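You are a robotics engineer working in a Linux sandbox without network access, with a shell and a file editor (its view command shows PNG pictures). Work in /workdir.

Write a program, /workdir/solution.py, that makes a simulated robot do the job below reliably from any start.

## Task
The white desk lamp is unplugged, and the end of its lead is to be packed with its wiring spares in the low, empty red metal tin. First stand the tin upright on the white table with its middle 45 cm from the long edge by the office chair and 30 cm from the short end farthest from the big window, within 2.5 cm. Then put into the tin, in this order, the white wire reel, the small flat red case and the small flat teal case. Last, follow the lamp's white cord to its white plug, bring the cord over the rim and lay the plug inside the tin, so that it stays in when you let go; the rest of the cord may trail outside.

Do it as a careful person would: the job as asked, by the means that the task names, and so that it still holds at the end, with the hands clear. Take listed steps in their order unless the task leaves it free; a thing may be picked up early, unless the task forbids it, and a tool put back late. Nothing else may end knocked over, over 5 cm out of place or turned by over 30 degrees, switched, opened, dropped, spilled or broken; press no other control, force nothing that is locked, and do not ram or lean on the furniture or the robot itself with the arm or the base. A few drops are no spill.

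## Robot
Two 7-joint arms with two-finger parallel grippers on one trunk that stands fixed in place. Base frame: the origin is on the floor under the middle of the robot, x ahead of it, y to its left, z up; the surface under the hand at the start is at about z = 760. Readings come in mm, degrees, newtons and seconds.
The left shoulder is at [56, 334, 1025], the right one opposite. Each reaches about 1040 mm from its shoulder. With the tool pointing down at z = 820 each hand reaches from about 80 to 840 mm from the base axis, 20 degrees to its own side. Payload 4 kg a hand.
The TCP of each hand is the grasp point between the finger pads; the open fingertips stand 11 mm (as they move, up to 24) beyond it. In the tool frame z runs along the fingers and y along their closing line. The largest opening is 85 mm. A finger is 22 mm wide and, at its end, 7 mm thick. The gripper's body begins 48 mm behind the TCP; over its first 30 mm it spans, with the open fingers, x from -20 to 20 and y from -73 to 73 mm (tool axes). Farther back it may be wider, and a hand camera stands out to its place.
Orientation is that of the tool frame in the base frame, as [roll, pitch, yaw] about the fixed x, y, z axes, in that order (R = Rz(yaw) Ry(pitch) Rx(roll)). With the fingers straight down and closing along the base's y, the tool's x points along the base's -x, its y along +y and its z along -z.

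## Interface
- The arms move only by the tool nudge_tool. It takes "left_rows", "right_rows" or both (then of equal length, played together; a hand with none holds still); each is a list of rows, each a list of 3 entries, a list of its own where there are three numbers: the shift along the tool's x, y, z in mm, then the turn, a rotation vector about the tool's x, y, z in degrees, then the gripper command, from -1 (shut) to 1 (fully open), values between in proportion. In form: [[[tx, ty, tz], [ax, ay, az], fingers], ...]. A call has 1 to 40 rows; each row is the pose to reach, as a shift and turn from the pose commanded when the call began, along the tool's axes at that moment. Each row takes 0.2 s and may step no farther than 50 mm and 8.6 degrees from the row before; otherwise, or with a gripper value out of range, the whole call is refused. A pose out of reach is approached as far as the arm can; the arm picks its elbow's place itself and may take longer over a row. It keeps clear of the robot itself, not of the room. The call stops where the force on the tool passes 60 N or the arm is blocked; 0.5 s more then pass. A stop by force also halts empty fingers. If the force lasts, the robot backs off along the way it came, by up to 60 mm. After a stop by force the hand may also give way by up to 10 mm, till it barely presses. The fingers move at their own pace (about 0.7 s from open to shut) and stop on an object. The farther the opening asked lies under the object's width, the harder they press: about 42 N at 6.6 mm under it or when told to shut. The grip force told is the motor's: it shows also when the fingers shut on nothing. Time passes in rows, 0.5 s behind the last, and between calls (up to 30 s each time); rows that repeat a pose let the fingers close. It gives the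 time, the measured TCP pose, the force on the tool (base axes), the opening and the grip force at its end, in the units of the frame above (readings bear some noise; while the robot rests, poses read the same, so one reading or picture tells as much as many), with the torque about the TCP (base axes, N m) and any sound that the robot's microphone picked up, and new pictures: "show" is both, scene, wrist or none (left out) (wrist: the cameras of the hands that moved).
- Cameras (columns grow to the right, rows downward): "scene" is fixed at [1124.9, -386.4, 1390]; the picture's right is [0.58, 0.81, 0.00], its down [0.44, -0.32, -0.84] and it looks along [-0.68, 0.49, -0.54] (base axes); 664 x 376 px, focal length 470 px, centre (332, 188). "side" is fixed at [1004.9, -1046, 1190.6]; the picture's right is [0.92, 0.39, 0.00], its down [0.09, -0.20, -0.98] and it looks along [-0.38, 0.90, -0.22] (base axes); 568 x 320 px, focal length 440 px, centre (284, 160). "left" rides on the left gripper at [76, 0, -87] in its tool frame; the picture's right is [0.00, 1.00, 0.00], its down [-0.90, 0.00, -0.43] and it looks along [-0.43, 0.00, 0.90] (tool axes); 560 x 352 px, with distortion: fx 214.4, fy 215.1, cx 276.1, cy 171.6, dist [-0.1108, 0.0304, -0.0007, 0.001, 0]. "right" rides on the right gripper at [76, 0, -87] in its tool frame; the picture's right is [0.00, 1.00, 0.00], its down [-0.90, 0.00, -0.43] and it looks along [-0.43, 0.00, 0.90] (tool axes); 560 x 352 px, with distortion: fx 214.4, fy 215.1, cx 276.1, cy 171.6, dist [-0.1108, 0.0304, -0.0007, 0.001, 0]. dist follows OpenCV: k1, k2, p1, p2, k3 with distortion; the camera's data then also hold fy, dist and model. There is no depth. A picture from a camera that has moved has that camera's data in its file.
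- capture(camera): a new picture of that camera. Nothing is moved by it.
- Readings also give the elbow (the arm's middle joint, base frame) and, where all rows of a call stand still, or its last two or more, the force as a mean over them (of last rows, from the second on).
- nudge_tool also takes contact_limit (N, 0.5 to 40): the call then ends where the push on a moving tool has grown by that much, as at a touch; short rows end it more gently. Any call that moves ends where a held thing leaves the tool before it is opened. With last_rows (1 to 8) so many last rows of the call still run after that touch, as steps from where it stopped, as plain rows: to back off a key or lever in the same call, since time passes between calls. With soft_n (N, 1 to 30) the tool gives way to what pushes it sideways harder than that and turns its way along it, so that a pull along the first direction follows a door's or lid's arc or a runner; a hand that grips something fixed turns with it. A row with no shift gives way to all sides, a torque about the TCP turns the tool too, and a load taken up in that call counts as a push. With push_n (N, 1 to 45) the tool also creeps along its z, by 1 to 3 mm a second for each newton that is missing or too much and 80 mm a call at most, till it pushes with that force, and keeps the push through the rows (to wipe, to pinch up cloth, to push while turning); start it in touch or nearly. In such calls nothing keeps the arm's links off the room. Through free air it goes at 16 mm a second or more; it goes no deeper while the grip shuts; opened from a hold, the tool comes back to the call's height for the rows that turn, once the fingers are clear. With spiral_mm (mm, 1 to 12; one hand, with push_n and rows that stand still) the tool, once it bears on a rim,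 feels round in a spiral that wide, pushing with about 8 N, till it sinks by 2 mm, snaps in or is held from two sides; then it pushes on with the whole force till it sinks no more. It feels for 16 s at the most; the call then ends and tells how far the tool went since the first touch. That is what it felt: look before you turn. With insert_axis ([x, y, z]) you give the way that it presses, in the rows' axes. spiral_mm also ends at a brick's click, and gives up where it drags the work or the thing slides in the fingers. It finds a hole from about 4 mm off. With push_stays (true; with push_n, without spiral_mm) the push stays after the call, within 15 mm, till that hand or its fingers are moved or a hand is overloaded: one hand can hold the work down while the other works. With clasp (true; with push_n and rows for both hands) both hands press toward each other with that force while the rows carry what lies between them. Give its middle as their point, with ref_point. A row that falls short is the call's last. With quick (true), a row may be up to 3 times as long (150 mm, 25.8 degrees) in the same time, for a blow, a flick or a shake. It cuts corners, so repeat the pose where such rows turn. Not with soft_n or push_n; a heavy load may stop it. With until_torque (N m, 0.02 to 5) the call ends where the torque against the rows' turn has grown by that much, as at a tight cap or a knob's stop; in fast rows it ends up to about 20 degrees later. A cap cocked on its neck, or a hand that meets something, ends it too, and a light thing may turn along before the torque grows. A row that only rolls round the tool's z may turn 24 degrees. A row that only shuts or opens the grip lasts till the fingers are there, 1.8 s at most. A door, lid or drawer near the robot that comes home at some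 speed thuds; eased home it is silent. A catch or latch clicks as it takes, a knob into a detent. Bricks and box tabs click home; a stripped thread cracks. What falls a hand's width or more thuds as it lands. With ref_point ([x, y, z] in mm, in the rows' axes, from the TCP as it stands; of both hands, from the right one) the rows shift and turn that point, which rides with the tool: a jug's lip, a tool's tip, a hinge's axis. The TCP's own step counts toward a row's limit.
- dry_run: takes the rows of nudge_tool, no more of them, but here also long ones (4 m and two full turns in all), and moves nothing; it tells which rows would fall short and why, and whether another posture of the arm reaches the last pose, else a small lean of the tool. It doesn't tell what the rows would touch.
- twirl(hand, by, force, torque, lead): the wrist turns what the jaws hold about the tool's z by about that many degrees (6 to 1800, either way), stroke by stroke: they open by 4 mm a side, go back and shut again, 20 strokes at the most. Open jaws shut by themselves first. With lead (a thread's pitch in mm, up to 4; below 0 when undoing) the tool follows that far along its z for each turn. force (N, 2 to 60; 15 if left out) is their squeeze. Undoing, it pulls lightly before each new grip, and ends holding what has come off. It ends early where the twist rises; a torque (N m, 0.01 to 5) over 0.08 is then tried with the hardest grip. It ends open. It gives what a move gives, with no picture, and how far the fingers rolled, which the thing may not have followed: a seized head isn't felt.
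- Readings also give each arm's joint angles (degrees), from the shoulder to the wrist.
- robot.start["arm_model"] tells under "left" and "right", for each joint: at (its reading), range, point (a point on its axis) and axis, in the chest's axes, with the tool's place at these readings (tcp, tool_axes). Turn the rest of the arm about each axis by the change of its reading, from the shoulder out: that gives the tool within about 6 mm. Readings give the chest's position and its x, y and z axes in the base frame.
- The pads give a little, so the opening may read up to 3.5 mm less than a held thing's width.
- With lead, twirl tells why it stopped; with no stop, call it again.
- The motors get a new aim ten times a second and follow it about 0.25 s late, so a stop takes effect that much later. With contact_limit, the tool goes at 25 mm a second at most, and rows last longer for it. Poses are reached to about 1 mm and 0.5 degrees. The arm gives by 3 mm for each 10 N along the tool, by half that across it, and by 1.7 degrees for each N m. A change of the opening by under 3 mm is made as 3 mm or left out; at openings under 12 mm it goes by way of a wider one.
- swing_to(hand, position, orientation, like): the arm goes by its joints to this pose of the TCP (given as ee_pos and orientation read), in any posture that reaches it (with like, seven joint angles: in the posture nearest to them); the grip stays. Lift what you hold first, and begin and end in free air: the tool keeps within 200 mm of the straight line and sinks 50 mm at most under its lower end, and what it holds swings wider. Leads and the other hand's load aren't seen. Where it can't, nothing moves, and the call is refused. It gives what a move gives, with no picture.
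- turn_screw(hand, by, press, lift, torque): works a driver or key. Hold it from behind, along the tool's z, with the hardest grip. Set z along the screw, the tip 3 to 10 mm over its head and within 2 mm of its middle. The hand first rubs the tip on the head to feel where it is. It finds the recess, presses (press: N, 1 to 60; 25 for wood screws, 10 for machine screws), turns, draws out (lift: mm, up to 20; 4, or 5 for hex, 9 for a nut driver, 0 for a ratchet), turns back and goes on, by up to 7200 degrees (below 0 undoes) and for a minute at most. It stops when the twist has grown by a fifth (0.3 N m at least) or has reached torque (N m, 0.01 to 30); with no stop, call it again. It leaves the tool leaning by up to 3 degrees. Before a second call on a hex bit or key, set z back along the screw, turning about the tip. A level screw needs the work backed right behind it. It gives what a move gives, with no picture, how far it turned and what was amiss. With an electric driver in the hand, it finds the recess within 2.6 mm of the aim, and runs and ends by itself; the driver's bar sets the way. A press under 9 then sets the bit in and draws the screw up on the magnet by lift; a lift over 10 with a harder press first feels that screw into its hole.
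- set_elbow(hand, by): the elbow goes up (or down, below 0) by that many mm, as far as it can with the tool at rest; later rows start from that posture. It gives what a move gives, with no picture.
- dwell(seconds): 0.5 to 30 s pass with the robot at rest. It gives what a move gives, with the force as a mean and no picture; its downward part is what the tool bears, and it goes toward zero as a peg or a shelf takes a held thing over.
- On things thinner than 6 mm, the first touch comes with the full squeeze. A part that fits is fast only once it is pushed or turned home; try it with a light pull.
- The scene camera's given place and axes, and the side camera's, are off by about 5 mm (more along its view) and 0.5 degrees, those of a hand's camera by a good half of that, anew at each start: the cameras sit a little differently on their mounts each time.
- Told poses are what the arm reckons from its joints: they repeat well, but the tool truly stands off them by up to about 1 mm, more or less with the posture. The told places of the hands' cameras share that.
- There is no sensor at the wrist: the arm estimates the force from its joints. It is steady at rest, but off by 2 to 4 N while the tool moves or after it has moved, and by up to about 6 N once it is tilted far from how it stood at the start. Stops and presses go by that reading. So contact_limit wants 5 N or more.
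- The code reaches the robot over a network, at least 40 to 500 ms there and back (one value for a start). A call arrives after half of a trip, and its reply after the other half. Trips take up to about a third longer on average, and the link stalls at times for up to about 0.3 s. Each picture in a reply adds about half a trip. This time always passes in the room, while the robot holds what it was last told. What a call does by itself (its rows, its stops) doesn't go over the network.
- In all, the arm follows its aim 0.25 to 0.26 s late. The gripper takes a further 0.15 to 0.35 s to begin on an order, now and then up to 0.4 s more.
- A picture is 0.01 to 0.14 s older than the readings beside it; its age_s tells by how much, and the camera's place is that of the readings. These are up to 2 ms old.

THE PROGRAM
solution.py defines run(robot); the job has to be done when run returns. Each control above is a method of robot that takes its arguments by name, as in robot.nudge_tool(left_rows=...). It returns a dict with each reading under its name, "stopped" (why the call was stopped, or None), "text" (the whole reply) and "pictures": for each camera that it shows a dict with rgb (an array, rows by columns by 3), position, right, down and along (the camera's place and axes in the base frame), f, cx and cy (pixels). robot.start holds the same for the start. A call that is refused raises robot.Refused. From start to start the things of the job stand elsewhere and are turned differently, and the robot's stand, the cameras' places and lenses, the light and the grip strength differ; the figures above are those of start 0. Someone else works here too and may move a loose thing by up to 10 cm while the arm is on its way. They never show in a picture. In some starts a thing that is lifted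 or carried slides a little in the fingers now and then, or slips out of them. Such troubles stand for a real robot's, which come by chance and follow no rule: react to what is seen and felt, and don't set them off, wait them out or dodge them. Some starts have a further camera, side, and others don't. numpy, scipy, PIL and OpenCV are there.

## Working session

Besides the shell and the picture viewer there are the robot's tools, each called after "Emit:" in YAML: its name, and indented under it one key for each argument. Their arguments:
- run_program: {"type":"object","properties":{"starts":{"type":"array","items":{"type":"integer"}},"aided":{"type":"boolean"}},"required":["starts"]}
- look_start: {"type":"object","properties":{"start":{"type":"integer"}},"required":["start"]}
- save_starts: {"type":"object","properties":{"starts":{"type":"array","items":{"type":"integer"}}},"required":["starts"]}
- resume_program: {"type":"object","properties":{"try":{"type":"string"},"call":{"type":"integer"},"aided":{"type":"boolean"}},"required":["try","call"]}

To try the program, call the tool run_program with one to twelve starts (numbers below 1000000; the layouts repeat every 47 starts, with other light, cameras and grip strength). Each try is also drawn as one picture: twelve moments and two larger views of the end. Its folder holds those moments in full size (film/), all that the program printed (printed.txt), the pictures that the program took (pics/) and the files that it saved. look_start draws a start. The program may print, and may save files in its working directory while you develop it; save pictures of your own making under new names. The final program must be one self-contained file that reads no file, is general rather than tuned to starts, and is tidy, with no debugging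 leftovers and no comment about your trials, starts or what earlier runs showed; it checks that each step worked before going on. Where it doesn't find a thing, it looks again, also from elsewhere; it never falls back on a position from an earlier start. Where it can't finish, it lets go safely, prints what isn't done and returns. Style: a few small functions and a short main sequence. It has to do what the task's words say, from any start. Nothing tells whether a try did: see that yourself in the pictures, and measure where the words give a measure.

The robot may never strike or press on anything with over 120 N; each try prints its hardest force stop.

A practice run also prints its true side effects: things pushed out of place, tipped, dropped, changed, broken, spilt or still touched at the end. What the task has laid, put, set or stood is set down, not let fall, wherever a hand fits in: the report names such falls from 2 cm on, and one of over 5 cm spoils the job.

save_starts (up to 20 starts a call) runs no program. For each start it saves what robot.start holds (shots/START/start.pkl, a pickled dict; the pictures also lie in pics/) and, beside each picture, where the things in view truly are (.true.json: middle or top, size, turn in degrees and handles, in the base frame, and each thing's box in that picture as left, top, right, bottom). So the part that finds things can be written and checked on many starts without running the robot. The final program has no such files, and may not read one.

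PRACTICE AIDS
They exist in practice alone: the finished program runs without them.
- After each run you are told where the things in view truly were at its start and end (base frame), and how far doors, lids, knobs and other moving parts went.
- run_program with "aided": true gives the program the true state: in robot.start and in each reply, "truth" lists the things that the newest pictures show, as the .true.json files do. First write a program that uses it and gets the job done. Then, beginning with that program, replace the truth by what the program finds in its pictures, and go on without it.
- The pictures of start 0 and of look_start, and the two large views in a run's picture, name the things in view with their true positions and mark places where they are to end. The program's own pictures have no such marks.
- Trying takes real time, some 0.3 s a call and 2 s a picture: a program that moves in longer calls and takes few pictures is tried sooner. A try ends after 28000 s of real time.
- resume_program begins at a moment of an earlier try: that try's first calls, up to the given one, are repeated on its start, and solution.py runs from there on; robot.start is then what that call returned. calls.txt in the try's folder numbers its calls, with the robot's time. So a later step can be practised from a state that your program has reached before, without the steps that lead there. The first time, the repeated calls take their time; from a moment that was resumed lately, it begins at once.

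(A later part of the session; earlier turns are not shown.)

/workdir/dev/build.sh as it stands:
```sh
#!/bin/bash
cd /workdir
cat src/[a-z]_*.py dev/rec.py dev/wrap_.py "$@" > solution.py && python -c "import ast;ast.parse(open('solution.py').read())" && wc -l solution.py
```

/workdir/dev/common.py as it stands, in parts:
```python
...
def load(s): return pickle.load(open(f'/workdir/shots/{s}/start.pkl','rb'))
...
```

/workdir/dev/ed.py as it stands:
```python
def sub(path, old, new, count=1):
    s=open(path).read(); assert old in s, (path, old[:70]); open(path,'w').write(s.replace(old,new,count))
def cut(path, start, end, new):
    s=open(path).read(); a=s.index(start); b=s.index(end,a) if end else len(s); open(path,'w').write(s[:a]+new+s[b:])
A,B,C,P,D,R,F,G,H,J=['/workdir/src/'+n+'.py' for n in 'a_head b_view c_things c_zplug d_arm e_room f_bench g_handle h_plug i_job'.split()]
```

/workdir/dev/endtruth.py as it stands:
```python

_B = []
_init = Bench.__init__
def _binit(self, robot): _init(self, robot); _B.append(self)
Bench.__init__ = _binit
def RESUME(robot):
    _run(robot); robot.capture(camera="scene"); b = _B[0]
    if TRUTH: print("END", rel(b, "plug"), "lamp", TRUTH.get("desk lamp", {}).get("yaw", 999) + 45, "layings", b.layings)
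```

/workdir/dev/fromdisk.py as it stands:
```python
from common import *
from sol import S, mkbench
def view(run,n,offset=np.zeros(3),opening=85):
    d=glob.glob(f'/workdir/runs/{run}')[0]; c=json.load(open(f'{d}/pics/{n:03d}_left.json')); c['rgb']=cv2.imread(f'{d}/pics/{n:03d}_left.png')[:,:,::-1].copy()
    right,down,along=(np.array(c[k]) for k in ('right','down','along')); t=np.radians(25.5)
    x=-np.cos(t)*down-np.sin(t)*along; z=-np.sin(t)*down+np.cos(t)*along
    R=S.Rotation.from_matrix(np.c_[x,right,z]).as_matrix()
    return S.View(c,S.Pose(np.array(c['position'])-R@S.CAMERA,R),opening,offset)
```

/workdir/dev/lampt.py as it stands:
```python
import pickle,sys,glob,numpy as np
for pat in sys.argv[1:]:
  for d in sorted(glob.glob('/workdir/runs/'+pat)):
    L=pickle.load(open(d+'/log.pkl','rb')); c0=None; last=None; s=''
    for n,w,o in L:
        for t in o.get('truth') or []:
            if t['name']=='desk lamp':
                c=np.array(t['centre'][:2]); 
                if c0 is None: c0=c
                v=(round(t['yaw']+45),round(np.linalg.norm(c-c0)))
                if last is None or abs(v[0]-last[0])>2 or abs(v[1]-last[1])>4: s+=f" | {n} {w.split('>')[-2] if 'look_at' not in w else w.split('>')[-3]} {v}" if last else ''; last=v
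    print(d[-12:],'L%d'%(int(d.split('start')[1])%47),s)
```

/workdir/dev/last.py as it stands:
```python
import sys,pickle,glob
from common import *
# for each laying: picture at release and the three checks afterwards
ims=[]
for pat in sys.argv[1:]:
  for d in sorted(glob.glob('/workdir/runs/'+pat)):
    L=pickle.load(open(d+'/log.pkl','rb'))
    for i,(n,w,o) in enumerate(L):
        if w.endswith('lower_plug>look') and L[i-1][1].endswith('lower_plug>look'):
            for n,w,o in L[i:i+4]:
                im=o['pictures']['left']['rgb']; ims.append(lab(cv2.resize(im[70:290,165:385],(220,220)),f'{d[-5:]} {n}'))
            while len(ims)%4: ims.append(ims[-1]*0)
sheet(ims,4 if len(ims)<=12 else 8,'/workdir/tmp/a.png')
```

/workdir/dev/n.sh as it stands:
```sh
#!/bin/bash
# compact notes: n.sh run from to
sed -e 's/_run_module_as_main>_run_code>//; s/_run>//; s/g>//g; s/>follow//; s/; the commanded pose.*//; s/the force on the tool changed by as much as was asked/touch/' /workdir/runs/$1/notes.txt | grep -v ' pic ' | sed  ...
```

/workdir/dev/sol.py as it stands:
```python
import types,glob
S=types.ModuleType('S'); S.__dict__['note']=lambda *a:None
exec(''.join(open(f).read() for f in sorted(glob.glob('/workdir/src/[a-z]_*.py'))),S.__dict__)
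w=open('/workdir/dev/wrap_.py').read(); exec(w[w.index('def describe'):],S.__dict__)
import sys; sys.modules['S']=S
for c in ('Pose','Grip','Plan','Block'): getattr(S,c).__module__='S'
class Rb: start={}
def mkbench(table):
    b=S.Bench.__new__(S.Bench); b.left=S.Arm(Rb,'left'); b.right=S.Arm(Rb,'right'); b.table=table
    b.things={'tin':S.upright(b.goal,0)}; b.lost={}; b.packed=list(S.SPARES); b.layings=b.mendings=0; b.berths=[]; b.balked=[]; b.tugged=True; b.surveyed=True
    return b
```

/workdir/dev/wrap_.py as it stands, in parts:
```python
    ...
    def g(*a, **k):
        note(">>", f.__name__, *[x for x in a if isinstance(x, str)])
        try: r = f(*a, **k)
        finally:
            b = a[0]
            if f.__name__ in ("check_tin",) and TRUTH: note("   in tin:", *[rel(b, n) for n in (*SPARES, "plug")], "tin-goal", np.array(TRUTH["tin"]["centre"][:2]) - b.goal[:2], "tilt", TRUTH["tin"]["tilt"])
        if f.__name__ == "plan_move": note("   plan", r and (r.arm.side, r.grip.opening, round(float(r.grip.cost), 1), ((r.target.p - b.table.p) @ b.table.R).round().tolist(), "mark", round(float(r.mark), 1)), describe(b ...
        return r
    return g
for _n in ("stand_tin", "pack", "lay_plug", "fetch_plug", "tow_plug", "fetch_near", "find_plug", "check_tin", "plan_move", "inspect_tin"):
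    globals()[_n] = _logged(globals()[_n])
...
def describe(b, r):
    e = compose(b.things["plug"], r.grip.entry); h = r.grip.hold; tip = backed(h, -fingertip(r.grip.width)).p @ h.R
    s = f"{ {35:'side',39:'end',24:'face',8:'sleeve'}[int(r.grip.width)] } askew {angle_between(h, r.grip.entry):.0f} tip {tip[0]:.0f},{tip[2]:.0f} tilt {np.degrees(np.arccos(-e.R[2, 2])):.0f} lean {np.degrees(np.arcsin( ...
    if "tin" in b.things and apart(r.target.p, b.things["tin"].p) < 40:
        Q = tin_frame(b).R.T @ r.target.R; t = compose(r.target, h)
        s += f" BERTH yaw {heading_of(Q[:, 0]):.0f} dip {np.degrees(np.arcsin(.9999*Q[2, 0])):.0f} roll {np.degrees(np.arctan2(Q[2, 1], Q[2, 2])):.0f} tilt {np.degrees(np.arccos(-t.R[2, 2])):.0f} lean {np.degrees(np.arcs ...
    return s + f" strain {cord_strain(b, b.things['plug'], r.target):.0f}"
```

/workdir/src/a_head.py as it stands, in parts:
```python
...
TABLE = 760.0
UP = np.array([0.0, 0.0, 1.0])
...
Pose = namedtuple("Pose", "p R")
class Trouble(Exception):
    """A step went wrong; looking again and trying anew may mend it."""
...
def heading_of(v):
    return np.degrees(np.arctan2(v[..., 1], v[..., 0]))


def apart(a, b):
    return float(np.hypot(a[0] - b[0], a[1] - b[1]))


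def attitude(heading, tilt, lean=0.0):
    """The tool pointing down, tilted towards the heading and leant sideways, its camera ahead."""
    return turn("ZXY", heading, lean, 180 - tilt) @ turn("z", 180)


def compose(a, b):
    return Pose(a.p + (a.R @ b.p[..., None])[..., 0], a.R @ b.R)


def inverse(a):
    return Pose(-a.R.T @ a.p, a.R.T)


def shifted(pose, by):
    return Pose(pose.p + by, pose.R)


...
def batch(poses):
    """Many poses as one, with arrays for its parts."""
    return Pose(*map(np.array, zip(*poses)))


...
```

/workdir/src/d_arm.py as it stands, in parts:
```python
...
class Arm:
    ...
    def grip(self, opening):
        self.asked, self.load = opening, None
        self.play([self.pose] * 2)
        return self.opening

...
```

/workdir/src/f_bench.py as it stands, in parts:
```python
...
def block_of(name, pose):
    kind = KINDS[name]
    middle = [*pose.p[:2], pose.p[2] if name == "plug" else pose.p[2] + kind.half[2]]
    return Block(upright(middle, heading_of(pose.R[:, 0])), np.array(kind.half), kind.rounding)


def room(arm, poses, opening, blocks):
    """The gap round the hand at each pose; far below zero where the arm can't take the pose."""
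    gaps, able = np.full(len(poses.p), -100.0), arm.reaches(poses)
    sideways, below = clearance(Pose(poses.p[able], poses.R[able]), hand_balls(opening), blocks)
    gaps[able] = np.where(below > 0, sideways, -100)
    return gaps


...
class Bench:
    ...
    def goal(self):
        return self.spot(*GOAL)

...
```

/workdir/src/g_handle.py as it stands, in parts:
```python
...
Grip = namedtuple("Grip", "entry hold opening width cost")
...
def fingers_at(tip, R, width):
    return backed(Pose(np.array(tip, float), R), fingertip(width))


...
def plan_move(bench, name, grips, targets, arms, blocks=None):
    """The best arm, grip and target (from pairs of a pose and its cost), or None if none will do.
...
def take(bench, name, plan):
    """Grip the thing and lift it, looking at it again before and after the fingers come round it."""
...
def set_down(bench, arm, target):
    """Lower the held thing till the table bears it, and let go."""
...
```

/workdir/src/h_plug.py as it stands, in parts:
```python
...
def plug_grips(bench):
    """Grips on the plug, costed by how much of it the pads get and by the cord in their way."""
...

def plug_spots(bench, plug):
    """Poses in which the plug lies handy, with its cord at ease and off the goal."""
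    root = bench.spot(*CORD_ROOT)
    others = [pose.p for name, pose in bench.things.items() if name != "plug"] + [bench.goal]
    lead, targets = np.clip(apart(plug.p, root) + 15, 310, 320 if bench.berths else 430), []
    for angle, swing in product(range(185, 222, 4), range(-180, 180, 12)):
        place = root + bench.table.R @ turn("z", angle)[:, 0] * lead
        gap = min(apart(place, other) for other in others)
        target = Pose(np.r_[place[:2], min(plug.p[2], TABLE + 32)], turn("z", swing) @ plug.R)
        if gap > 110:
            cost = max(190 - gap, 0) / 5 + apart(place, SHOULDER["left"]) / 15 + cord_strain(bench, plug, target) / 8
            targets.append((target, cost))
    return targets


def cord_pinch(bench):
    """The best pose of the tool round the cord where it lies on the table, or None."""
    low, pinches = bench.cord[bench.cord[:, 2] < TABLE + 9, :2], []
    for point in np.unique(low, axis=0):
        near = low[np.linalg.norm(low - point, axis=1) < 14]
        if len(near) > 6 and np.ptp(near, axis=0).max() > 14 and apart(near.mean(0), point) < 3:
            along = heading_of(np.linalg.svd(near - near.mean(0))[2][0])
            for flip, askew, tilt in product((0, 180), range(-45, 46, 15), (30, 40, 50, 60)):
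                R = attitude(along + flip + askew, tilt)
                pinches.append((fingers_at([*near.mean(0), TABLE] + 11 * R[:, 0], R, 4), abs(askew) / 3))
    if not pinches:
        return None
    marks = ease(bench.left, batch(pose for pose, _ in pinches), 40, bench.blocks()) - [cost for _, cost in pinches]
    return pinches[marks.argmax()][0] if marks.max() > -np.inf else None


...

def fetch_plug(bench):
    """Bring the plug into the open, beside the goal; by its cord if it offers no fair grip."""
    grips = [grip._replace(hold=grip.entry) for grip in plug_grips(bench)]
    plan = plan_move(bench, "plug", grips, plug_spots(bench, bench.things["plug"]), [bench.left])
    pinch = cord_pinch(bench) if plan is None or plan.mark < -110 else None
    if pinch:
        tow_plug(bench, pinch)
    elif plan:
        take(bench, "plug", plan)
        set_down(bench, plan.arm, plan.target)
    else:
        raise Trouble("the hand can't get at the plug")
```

Emit:
run_program:
  starts: [353,400,447,494]
  aided: true

```text
start 353: the program ran to its end; ended at 564 s after 293 calls; force stops 0; side effects: none; picture: runs/041_start353/film.png
truly, at the start (base frame, mm): scrap tin middle [537.0, 190.0, 790.0], turned 46.0 degrees; wire reel middle [682.0, -165.0, 770.0], turned 48.0 degrees; clip case middle [450.0, -57.0, 767.0], turned 28.0 degrees; washer case middle [793.0, -45.0, 767.0], turned -151.0 degrees; desk lamp plug middle [1035.0, 521.0, 780.0], turned -135.0 degrees
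truly, at the end (base frame, mm): scrap tin middle [825.0, 132.0, 790.0], turned 51.0 degrees; wire reel middle [834.0, 122.0, 774.0], turned 49.0 degrees; clip case middle [834.0, 124.0, 791.0], turned 48.0 degrees; washer case middle [836.0, 121.0, 805.0], turned -132.0 degrees; desk lamp plug middle [805.0, 152.0, 820.0], turned -157.0 degrees
truly, parts that move: desk lamp head turns from 0 (shut) to 70 (open) degrees: -0 at the start, -0 to -0 on the way, -0 at the end; desk lamp switch slides from 0 (shut) to 16 (open) mm: 0 at the start, 0 to 0 on the way, 0 at the end
Trouble in laying the plug into the tin: the plug doesn't lie down in the tin.
Trouble in laying the plug into the tin: the plug doesn't lie down in the tin.
Trouble in laying the plug into the tin: the plug doesn't lie down in the tin.
The tin stands at its place, packed.
END plug [-28, -2, 60] t28 lamp 21.0 layings 4

start 400: the program ran to its end; ended at 454 s after 215 calls; force stops 0; side effects: none; picture: runs/041_start400/film.png
truly, at the start (base frame, mm): scrap tin middle [537.0, 190.0, 790.0], turned 46.0 degrees; art table top top [1153.0, -403.0, 760.0], turned -45.0 degrees; wire reel middle [682.0, -165.0, 770.0], turned 48.0 degrees; clip case middle [450.0, -57.0, 767.0], turned 28.0 degrees; washer case middle [793.0, -45.0, 767.0], turned -151.0 degrees; desk lamp plug middle [1035.0, 521.0, 780.0], turned -135.0 degrees
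truly, at the end (base frame, mm): scrap tin middle [819.0, 142.0, 790.0], turned 42.0 degrees; wire reel middle [826.0, 131.0, 774.0], turned 41.0 degrees; clip case middle [827.0, 131.0, 791.0], turned 38.0 degrees; washer case middle [828.0, 129.0, 805.0], turned -140.0 degrees; desk lamp plug middle [800.0, 162.0, 818.0], turned -156.0 degrees
truly, parts that move: desk lamp head turns from 0 (shut) to 70 (open) degrees: -0 at the start, -0 to -0 on the way, -0 at the end; desk lamp switch slides from 0 (shut) to 16 (open) mm: 0 at the start, 0 to 0 on the way, 0 at the end
Trouble in laying the plug into the tin: the plug doesn't lie down in the tin.
The tin stands at its place, packed.
END plug [-28, -1, 58] t36 lamp 23.0 layings 2

start 447: the program ran to its end; ended at 308 s after 181 calls; force stops 0; side effects: none; picture: runs/041_start447/film.png
truly, at the start (base frame, mm): scrap tin middle [537.0, 190.0, 790.0], turned 46.0 degrees; wire reel middle [682.0, -164.0, 770.0], turned 48.0 degrees; clip case middle [450.0, -57.0, 767.0], turned 28.0 degrees; washer case middle [793.0, -45.0, 767.0], turned -151.0 degrees; desk lamp plug middle [1034.0, 521.0, 780.0], turned -135.0 degrees
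truly, at the end (base frame, mm): scrap tin middle [821.0, 142.0, 790.0], turned 44.0 degrees; wire reel middle [829.0, 133.0, 774.0], turned 42.0 degrees; clip case middle [829.0, 133.0, 791.0], turned 39.0 degrees; washer case middle [831.0, 130.0, 805.0], turned -140.0 degrees; desk lamp plug middle [805.0, 158.0, 821.0], turned -163.0 degrees
truly, parts that move: desk lamp head turns from 0 (shut) to 70 (open) degrees: -0 at the start, -0 to -0 on the way, -0 at the end; desk lamp switch slides from 0 (shut) to 16 (open) mm: 0 at the start, 0 to 0 on the way, -0 at the end
Trouble in putting the teal case into the tin: the fingers met something at the teal case.
Trouble in putting the teal case into the tin: the teal case isn't as it was last seen.
The tin stands at its place, packed.
END plug [-23, -2, 61] t38 lamp 21.0 layings 1

start 494: the program ran to its end; ended at 542 s after 258 calls; force stops 0; side effects: none; picture: runs/041_start494/film.png
truly, at the start (base frame, mm): scrap tin middle [537.0, 190.0, 790.0], turned 46.0 degrees; wire reel middle [682.0, -165.0, 770.0], turned 48.0 degrees; clip case middle [450.0, -57.0, 767.0], turned 28.0 degrees; washer case middle [793.0, -45.0, 767.0], turned -151.0 degrees; desk lamp plug middle [1035.0, 521.0, 780.0], turned -135.0 degrees
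truly, at the end (base frame, mm): scrap tin middle [823.0, 137.0, 790.0], turned 56.0 degrees; wire reel middle [833.0, 128.0, 774.0], turned 54.0 degrees; clip case middle [833.0, 130.0, 791.0], turned 51.0 degrees; washer case middle [835.0, 127.0, 805.0], turned -126.0 degrees; desk lamp plug middle [804.0, 154.0, 820.0], turned -164.0 degrees
truly, parts that move: desk lamp head turns from 0 (shut) to 70 (open) degrees: -0 at the start, -0 to -0 on the way, -0 at the end; desk lamp switch slides from 0 (shut) to 16 (open) mm: 0 at the start, 0 to 0 on the way, 0 at the end
Trouble in laying the plug into the tin: the plug doesn't lie down in the tin.
Trouble in laying the plug into the tin: the plug doesn't lie down in the tin.
The tin stands at its place, packed.
END plug [-25, -3, 60] t29 lamp 20.0 layings 3
```

```bash
cd /workdir/dev; for s in 353 400 447 494; do echo == $s; bash n.sh 041_start$s | grep -E '^>> (fetch|tow|lay|find)|   plan.*strain|   plug \[|   in tin.*plug .-?[0-9]{1,2}, -?[0-9]{1,2},' | cut -c1-230; done; bash n.sh 041_start353 | grep tow_plug | cut -c1-200; python lampt.py '041_*'
```

```text
== 353
>> lay_plug
   plug [177.9 869.7  31.5] boot 181.0 pitch -21.5 roll -1.3 up 0.9 score 250.2 err [ 1.6 -1.5  2.7] 1.5 tilt 23
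   plan ('left', 66, 48.0, [282.0, 447.0, 68.0], 'mark', -93.0) end askew 8 tip -15,-0 tilt 57 lean 27 twist 59 gap 13 BERTH yaw 150 dip 15 roll 30 tilt 23 lean -15 twist 21 strain 121
>> fetch_plug
   plan ('left', 66, 48.0, [158.0, 662.0, 32.0], 'mark', -112.4) end askew 0 tip -15,0 tilt 57 lean 27 twist 59 gap 13 strain 1
>> tow_plug
>> find_plug
   plug [213.8 634.1  31.3] boot 187.8 pitch -20.3 roll -1.3 up 0.9 score 245.9 err [ 1.8 -0.7  2.4] 0.3 tilt 23
   plan ('left', 60, 6.8, [282.0, 447.0, 65.0], 'mark', -23.4) side askew 0 tip 15,9 tilt 44 lean -1 twist 38 gap 30 BERTH yaw 180 dip 0 roll 0 tilt 24 lean 0 twist 35 strain 49
   in tin: reel [14, -1, 14] t0 red case [13, 0, 31] t0 teal case [16, 1, 45] t0 plug [-22, -2, 61] t31 tin-goal [-4.1 -4.3] tilt 0
>> lay_plug
   in tin: reel [14, -1, 14] t0 red case [13, 0, 31] t0 teal case [16, 1, 45] t0 plug [-22, -2, 61] t31 tin-goal [-4.1 -4.3] tilt 0
   plan ('left', 60, 6.7, [281.0, 447.0, 59.0], 'mark', -25.1) side askew 0 tip 5,-4 tilt 17 lean 17 twist 114 gap 12 BERTH yaw 90 dip 45 roll 0 tilt 21 lean 0 twist 55 strain 62
   in tin: reel [13, 0, 14] t0 red case [13, 1, 31] t0 teal case [18, 2, 47] t10 plug [-27, 5, 62] t48 tin-goal [ 0.9 -6.3] tilt 0
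>> lay_plug
   in tin: reel [13, 0, 14] t0 red case [13, 1, 31] t0 teal case [18, 2, 47] t10 plug [-27, 5, 62] t48 tin-goal [ 0.9 -6.3] tilt 0
   plan ('left', 60, 12.4, [285.0, 447.0, 59.0], 'mark', -40.5) side askew 8 tip 10,-4 tilt 21 lean 9 twist 83 gap 16 BERTH yaw 75 dip 45 roll 0 tilt 21 lean 0 twist 40 strain 50
   in tin: reel [14, 1, 14] t0 red case [13, 2, 31] t0 teal case [16, 2, 45] t0 plug [-22, 22, 69] t17 tin-goal [ 2.9 -7.3] tilt 0
>> lay_plug
   in tin: reel [14, 1, 14] t0 red case [13, 2, 31] t0 teal case [16, 2, 45] t0 plug [-22, 22, 69] t17 tin-goal [ 2.9 -7.3] tilt 0
   plan ('left', 60, 5.6, [288.0, 449.0, 60.0], 'mark', -24.7) side askew 0 tip 10,9 tilt 30 lean 2 twist 41 gap 18 BERTH yaw 180 dip 15 roll -0 tilt 33 lean 0 twist 35 strain 6
   in tin: reel [13, 0, 14] t0 red case [12, 2, 31] t0 teal case [16, 1, 45] t0 plug [-28, -2, 60] t28 tin-goal [ 2.9 -7.3] tilt 0
== 400
>> lay_plug
   plug [179.  869.4  30.6] boot 181.5 pitch -19.7 roll -2.2 up 0.9 score 250.2 err [-0.7 -0.9  1.6] 2.3 tilt 23
   plan ('left', 66, 51.5, [279.0, 453.0, 68.0], 'mark', -94.1) end askew 8 tip -15,-0 tilt 57 lean 25 twist 58 gap 14 BERTH yaw 150 dip 15 roll 30 tilt 23 lean -15 twist 20 strain 120
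>> fetch_plug
   plan ('left', 66, 51.5, [153.0, 685.0, 31.0], 'mark', -115.3) end askew 0 tip -15,0 tilt 57 lean 25 twist 58 gap 14 strain 3
>> tow_plug
>> find_plug
   plug [219.4 637.4  30.4] boot 178.8 pitch -21.9 roll -0.0 up 0.9 score 236.3 err [-0.  -0.7  1.6] -1.2 tilt 23
   plan ('left', 60, 6.8, [279.0, 453.0, 65.0], 'mark', -21.2) side askew 0 tip 15,9 tilt 46 lean -0 twist 46 gap 30 BERTH yaw 180 dip 0 roll 0 tilt 24 lean 0 twist 36 strain 41
   in tin: reel [14, -1, 14] t0 red case [14, 0, 31] t0 teal case [16, -1, 45] t0 plug [-23, 1, 62] t32 tin-goal [-0.3  1.3] tilt 0
>> lay_plug
   in tin: reel [14, -1, 14] t0 red case [14, 0, 31] t0 teal case [16, -1, 45] t0 plug [-23, 1, 62] t32 tin-goal [-0.3  1.3] tilt 0
   plan ('left', 60, 7.3, [279.0, 452.0, 62.0], 'mark', -25.0) side askew 0 tip 10,4 tilt 21 lean -0 twist 52 gap 14 BERTH yaw 180 dip 30 roll 0 tilt 18 lean 0 twist 36 strain 17
   in tin: reel [13, -2, 14] t0 red case [14, -1, 31] t0 teal case [16, -2, 45] t0 plug [-28, -1, 58] t36 tin-goal [-0.3  1.3] tilt 0
== 447
>> lay_plug
   plug [180.9 868.3  30. ] boot 181.9 pitch -20.4 roll -0.9 up 0.9 score 256.8 err [ 1.  -0.4  1.1] 2.2 tilt 23
   plan ('left', 54, 54.0, [280.0, 453.0, 68.0], 'mark', -94.4) end askew 8 tip -15,-0 tilt 56 lean 26 twist 58 gap 16 BERTH yaw 150 dip 15 roll 30 tilt 23 lean -15 twist 20 strain 120
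>> fetch_plug
   plan ('left', 54, 54.0, [161.0, 663.0, 30.0], 'mark', -114.6) end askew 0 tip -15,0 tilt 56 lean 26 twist 58 gap 16 strain 1
>> tow_plug
>> find_plug
   plug [219.2 630.5  29.6] boot 179.2 pitch -21.4 roll -0.0 up 0.9 score 235.4 err [ 0.9 -0.8  0.7] -0.8 tilt 23
   plan ('left', 60, 6.3, [280.0, 453.0, 65.0], 'mark', -20.3) side askew 0 tip 15,9 tilt 45 lean -0 twist 45 gap 30 BERTH yaw 180 dip 0 roll 0 tilt 24 lean 0 twist 36 strain 40
   in tin: reel [12, 0, 14] t0 red case [12, 0, 31] t0 teal case [16, 0, 45] t0 plug [-23, -2, 61] t38 tin-goal [ 0.  -0.8] tilt 0
== 494
>> lay_plug
   plug [181.4 870.7  31.2] boot 182.0 pitch -19.9 roll -0.4 up 0.9 score 250.2 err [1.3 0.4 2.2] 2.1 tilt 23
   plan ('left', 78, 44.5, [281.0, 450.0, 65.0], 'mark', -95.7) end askew 18 tip 10,-8 tilt 76 lean 7 twist 50 gap 9 BERTH yaw 165 dip 15 roll 30 tilt 44 lean -15 twist 27 strain 108
>> fetch_plug
   plan ('left', 78, 44.5, [155.0, 685.0, 31.0], 'mark', -134.2) end askew 0 tip 10,-8 tilt 76 lean 7 twist 50 gap 9 strain 9
>> tow_plug
>> find_plug
   plug [216.1 634.4  31.2] boot 190.8 pitch -20.7 roll -0.3 up 0.9 score 239.9 err [1.1 0.  2.4] -0.1 tilt 23
   plan ('left', 60, 5.8, [281.0, 450.0, 65.0], 'mark', -21.8) side askew 0 tip 15,9 tilt 45 lean -0 twist 34 gap 30 BERTH yaw 180 dip 0 roll 0 tilt 24 lean 0 twist 35 strain 51
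   in tin: reel [13, 0, 14] t0 red case [12, 0, 31] t0 teal case [16, 0, 45] t0 plug [-23, 0, 60] t28 tin-goal [-3.2 -3.1] tilt 0
>> lay_plug
   in tin: reel [13, 0, 14] t0 red case [12, 0, 31] t0 teal case [16, 0, 45] t0 plug [-23, 0, 60] t28 tin-goal [-3.2 -3.1] tilt 0
   plan ('left', 60, 10.0, [280.0, 450.0, 59.0], 'mark', -30.5) side askew 8 tip 5,-4 tilt 15 lean 14 twist 123 gap 11 BERTH yaw 90 dip 45 roll 0 tilt 21 lean 0 twist 55 strain 72
   in tin: reel [13, 2, 14] t0 red case [13, 2, 31] t0 teal case [15, 3, 45] t0 plug [-20, 5, 63] t29 tin-goal [ 2.8 -5.1] tilt 0
>> lay_plug
   in tin: reel [13, 2, 14] t0 red case [13, 2, 31] t0 teal case [15, 3, 45] t0 plug [-20, 5, 63] t29 tin-goal [ 2.8 -5.1] tilt 0
   plan ('left', 66, 10.6, [285.0, 450.0, 60.0], 'mark', -35.9) side askew 16 tip 10,4 tilt 30 lean -1 twist 64 gap 14 BERTH yaw 180 dip 15 roll -0 tilt 45 lean 0 twist 36 strain 27
   in tin: reel [13, 2, 14] t0 red case [12, 3, 31] t0 teal case [15, 3, 45] t0 plug [-25, -3, 60] t29 tin-goal [ 2.8 -5.1] tilt 0
>> tow_plug
107 lay_plufetch_plutow_plugrip l t 177.3 [963.4, 537.1, 784.2] [180.0, -50.3, 30.4] F [-0.3, -0.1, 2.4] w 5.3 38.3 [-8, 79, -1, 33, 46, 26, -57] 1103  
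041_start353 L24  | 149 lower_plug (21, 28)
041_start400 L24  | 118 cord_views (4, 4) | 152 lower_plug (23, 30)
041_start447 L24  | 160 lower_plug (21, 28)
041_start494 L24  | 154 lower_plug (20, 26)
```

```bash
cd /workdir/dev; python last.py '041_*'
```

```text
(no output)
```

View /workdir/tmp/a.png

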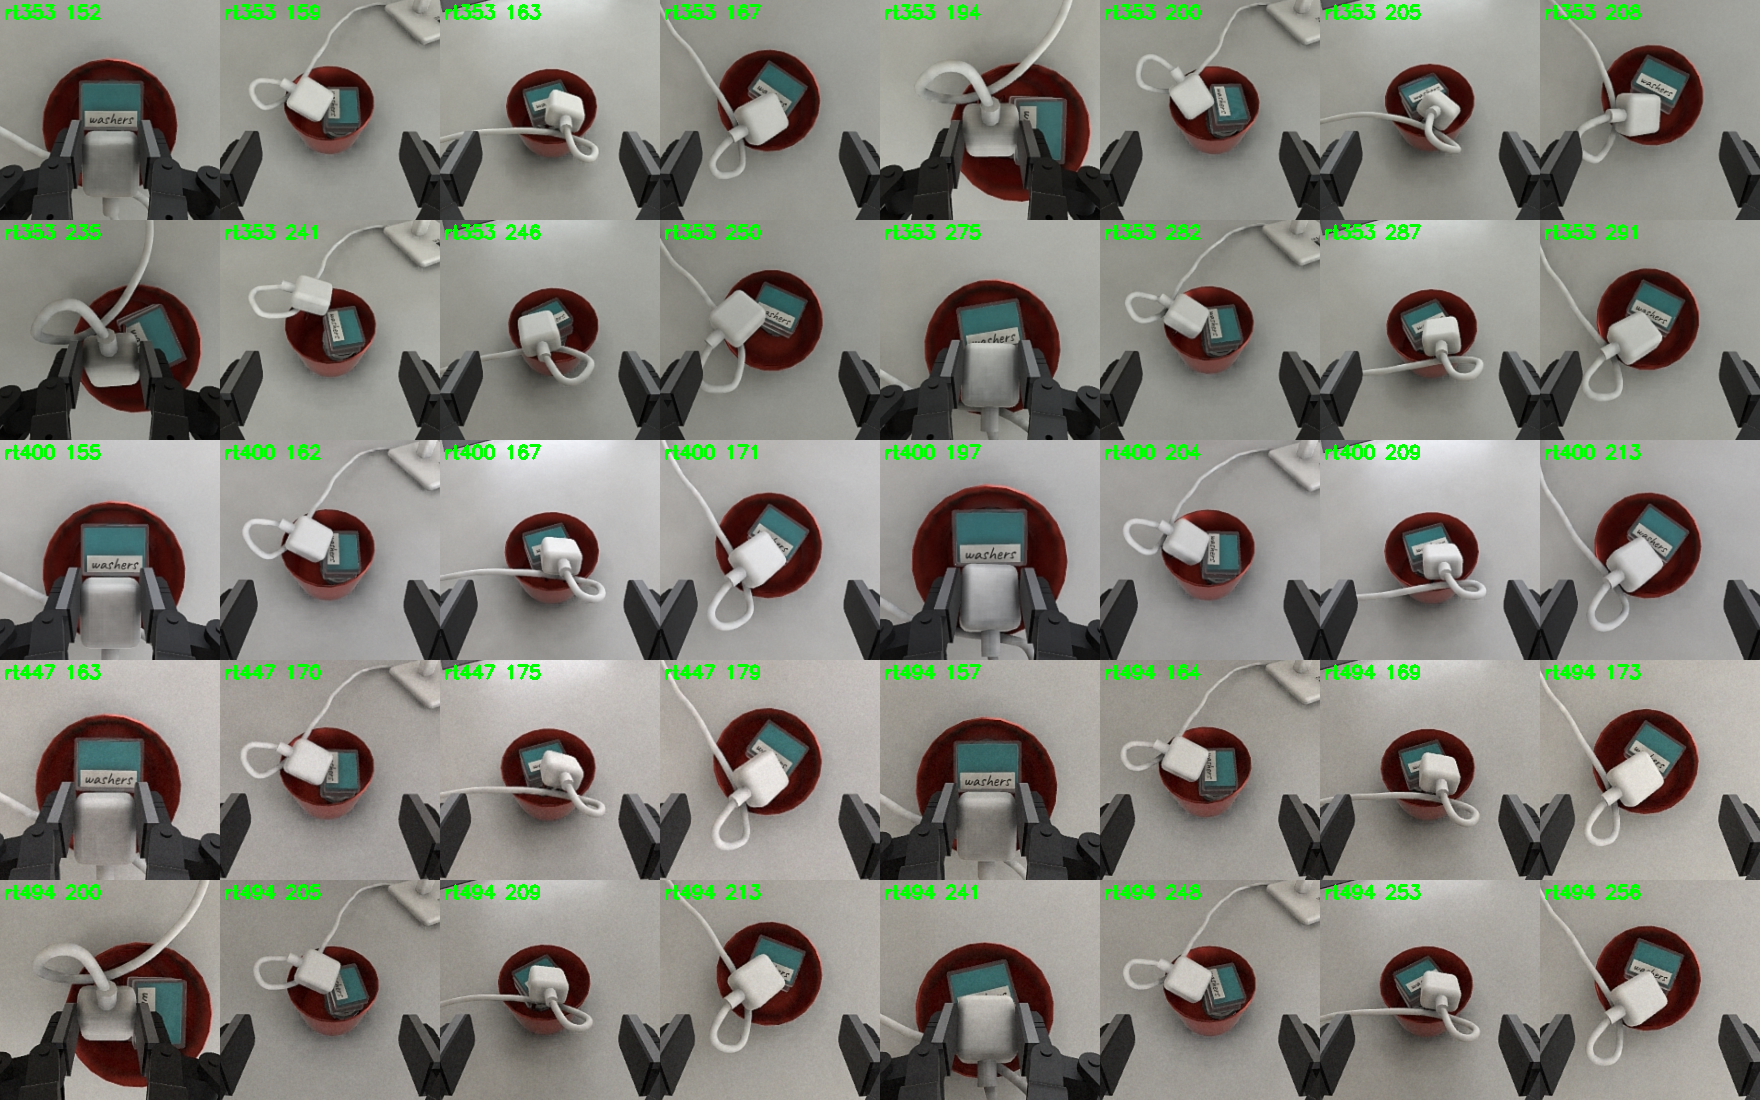

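```bash
cd /workdir/dev; python lampt.py '03[5-9]_*' | awk '{print}' | grep '|' | cut -c1-120; for r in 036_start165 015_start24; do bash n.sh $r | grep -E '   plan.*BERTH|   in tin.*plug .-?[0-9]{1,2}, -?[0-9]{1,2},' | cut -c1-230; done
```

```text
035_start148 L7  | 113 lower_plug (28, 40)
036_start163 L22  | 142 lower_plug (3, 3)
036_start168 L27  | 194 lower_plug (19, 24)
036_start170 L29  | 206 inspect_plug (4, 3) | 224 lower_plug (19, 24)
036_start195 L7  | 112 lower_plug (23, 33) | 120 check_tin (43, 63) | 124 inspect_tin (63, 91) | 255 inspect_plug (67, 9
037_start198 L10  | 138 lower_plug (4, 3)
037_start201 L13  | 150 lower_plug (12, 14)
037_start217 L29  | 184 lower_plug (12, 12)
037_start219 L31  | 246 lower_plug (16, 19)
037_start220 L32  | 55 goal_is_bare (9, 11) | 168 lower_plug (14, 18)
037_start242 L7  | 130 lower_plug (19, 20)
038_start235 L0  | 287 check_tin (6, 4)
038_start238 L3  | 164 lower_plug (19, 24)
038_start249 L14  | 147 lower_plug (18, 22)
038_start265 L30  | 242 lower_plug (13, 13)
038_start270 L35  | 235 check_tin (22, 27)
039_start312 L30  | 177 lower_plug (3, 3)
   plan ('left', 18, 36.8, [281.0, 458.0, 65.0], 'mark', -85.6) sleeve askew 0 tip -34,-5 tilt 53 lean -38 twist 65 gap -0 BERTH yaw -30 dip 15 roll 60 tilt 20 lean 19 twist 120 strain 92
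   plan ('left', 60, 2.6, [281.0, 458.0, 67.0], 'mark', -18.6) side askew 0 tip -10,9 tilt 28 lean -0 twist 21 gap 30 BERTH yaw -15 dip 15 roll 15 tilt 15 lean 14 twist 133 strain 61
   in tin: reel [13, 1, 14] t0 red case [13, 1, 31] t0 teal case [16, 0, 45] t0 plug [-18, 8, 52] t8 tin-goal [2.9 2.2] tilt 0
   plan ('left', 84, 44.7, [281.0, 456.0, 66.0], 'mark', -85.9) end askew 25 tip 5,-8 tilt 57 lean 5 twist 23 gap 2 BERTH yaw 150 dip 0 roll 30 tilt 18 lean 0 twist 24 strain 123
   plan ('left', 60, 2.9, [281.0, 456.0, 62.0], 'mark', -21.8) side askew 0 tip -10,9 tilt 18 lean 0 twist 11 gap 30 BERTH yaw -15 dip -0 roll 15 tilt 15 lean 15 twist 130 strain 66
```

```bash
cd /workdir/dev; grep -h "tow_plug" ../runs/041_*/notes.txt | grep -v '>>' | sed 's/.*tow_plug//' | cut -c1-130 | grep -E "grip|feel"; python - <<'E'
from ed import *
cut(H,'def cord_pinch','',
'''def fetch_plug(bench):
    """Bring the plug into the open, beside the goal."""
    grips = [*(grip._replace(hold=grip.entry) for grip in plug_grips(bench)), *cord_grips(bench)]
    plan = plan_move(bench, "plug", grips, plug_spots(bench, bench.things["plug"]), [bench.left])
    if plan is None:
        raise Trouble("the hand can't get at the plug")
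    take(bench, "plug", plan)
    set_down(bench, plan.arm, plan.target)
''')
sub(H,'def plug_spots','''def cord_grips(bench):
    """Grips on the cord where it lies on the table beside the plug, by which that can be towed."""
    plug, low = bench.things["plug"], bench.cord[bench.cord[:, 2] < TABLE + 9, :2]
    for point in np.unique(low, axis=0):
        near = low[np.linalg.norm(low - point, axis=1) < 14]
        if len(near) < 7 or np.ptp(near, axis=0).max() < 15 or apart(near.mean(0), point) > 3:
            continue
        along = heading_of(np.linalg.svd(near - near.mean(0))[2][0])
        for flip, askew, tilt in product((0, 180), range(-45, 46, 15), (40, 50, 60)):
            R = attitude(along + flip + askew, tilt)
            tool = fingers_at([*near.mean(0), TABLE - 2] + 11 * R[:, 0], R, 4)
            if room(bench.left, batch([tool]), 40, [block_of("plug", plug)]) > 0:
                entry, hold = (compose(inverse(plug), shifted(tool, lift * UP)) for lift in (0, 6))
                yield Grip(entry, hold, 40, 4, 38 + abs(askew) / 3)


def plug_spots''')
sub('/workdir/dev/wrap_.py','"tow_plug", ','')
sub('/workdir/dev/wrap_.py',"8:'sleeve'}","8:'sleeve',4:'CORD'}")
E
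cat > t74.py <<'E'
import os; os.environ['OMP_NUM_THREADS']=os.environ['OPENBLAS_NUM_THREADS']='1'
from fromdisk import *
from multiprocessing import Pool
import time
F=pickle.load(open('far2.pkl','rb'))
def one(f):
    run,n,table,pose,cord,vs=f
    b=mkbench(S.Pose(*table)); pose=S.Pose(*pose); b.things['plug']=pose; b.cord=cord
    t=time.time(); C=list(S.cord_grips(b)); t=time.time()-t
    if not C: return ''
    p=S.plan_move(b,'plug',[*(g._replace(hold=g.entry) for g in S.plug_grips(b)),*C],S.plug_spots(b,pose),[b.left])
    return f"{run[-11:]} {n} {len(C)} {t:.1f}s "+(S.describe(b,p)+f" mark {p.mark:.0f} cost {p.grip.cost:.0f}" if p else 'NONE')+'\n'
with Pool(4) as P: print(''.join(P.map(one,F)))
E
python t74.py
```

```text
>feel>follow l t 175.4 [963.2, 537.6, 783.2] [179.8, -50.1, 30.4] F [-0.7, -0.4, 1.0] w 40.3 0.6 [-8, 79, -2, 33, 45, 26, -56] 110
>grip l t 177.3 [963.4, 537.1, 784.2] [180.0, -50.3, 30.4] F [-0.3, -0.1, 2.4] w 5.3 38.3 [-8, 79, -1, 33, 46, 26, -57] 1103  
>let_go>grip l t 187.2 [813.8, 346.2, 793.3] [-180.0, -49.9, 30.1] F [1.2, 0.0, -0.4] w 45.2 0.2 [31, 65, 38, 83, 47, 5, -99] 1201
>feel>follow l t 211.9 [957.1, 527.5, 782.6] [179.9, -50.0, 37.2] F [-1.3, -0.9, 3.1] w 40.4 0.1 [-5, 81, -3, 29, 51, 35, -65] 109
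>grip l t 213.8 [958.2, 525.7, 783.3] [179.8, -50.1, 37.3] F [-0.2, -0.8, 2.9] w 4.8 38.1 [-5, 81, -3, 29, 51, 35, -66] 1090  
>let_go>grip l t 223.8 [817.9, 345.0, 793.6] [-179.8, -50.0, 36.7] F [-1.1, -1.3, 0.0] w 44.8 0.1 [24, 63, 22, 76, 63, 23, -111] 1
>feel>follow l t 181.9 [961.0, 537.4, 782.8] [179.8, -50.4, 37.8] F [-2.3, 0.6, 2.6] w 40.0 0.4 [-4, 82, 4, 26, 42, 34, -62] 1081 
>grip l t 183.5 [961.1, 537.3, 783.7] [179.5, -50.2, 38.1] F [-2.5, 0.5, 2.6] w 5.3 38.1 [-4, 82, 3, 26, 42, 34, -61] 1082  
>let_go>grip l t 193.8 [816.2, 346.4, 793.1] [-179.6, -49.9, 36.7] F [0.3, 2.1, -0.8] w 45.1 0.1 [28, 64, 30, 77, 49, 18, -102] 12
>feel>follow l t 208.9 [966.5, 541.3, 783.6] [-179.7, -50.1, 34.0] F [-1.6, 0.0, 4.3] w 40.0 0.4 [-6, 82, 4, 26, 38, 32, -55] 1082
>grip l t 211.0 [967.3, 541.1, 784.6] [179.9, -50.5, 34.2] F [0.4, -0.4, 4.7] w 4.8 36.8 [-5, 82, 4, 27, 38, 31, -56] 1084  
>let_go>grip l t 221.5 [813.0, 346.1, 792.6] [-179.9, -49.6, 34.3] F [-0.6, 1.7, -0.3] w 44.9 0.2 [30, 65, 35, 80, 43, 12, -97] 12
013_start57 113 13 0.6s side askew 0 tip 0,-4 tilt 44 lean -1 twist 33 gap 17 strain 19 mark -64 cost 22
015_start22 29 65 0.1s side askew 0 tip 5,9 tilt 37 lean 1 twist 20 gap 20 strain 38 mark -45 cost 4
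015_start24 118 104 0.6s CORD askew 0 tip -31,-7 tilt 50 lean 0 twist 23 gap 11 strain 9 mark -82 cost 38
016_start31 140 13 0.4s side askew 0 tip 5,0 tilt 45 lean -4 twist 26 gap 13 strain 29 mark -82 cost 36
016_start31 169 11 0.5s side askew 0 tip 10,9 tilt 32 lean -5 twist 22 gap 6 strain 16 mark -62 cost 13
36_start163 28 22 0.1s side askew 0 tip 0,9 tilt 35 lean 0 twist 18 gap 18 strain 22 mark -41 cost 3
36_start165 108 145 0.6s CORD askew 0 tip -30,-8 tilt 50 lean 0 twist 20 gap 10 strain 9 mark -83 cost 38
36_start170 178 15 0.1s side askew 0 tip 15,4 tilt 71 lean -49 twist 66 gap -0 strain 2 mark -159 cost 54
36_start195 265 3 0.1s end askew 0 tip -15,9 tilt 43 lean -3 twist 32 gap 25 strain 11 mark -54 cost 17
36_start195 286 51 0.4s sleeve askew 0 tip 32,-4 tilt 45 lean 40 twist 66 gap 30 strain 0 mark -62 cost 12
40_start353 134 123 0.2s CORD askew 0 tip -33,-10 tilt 50 lean 0 twist 26 gap 16 strain 5 mark -83 cost 43
40_start353 173 171 1.6s CORD askew 0 tip -44,-29 tilt 50 lean 0 twist 21 gap 17 strain 11 mark -92 cost 53
40_start353 254 101 0.2s CORD askew 0 tip -38,-16 tilt 50 lean 0 twist 27 gap 12 strain 6 mark -91 cost 48
```

```bash
cd /workdir/dev; bash build.sh dev/endtruth.py
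```

```text
1599 solution.py
```

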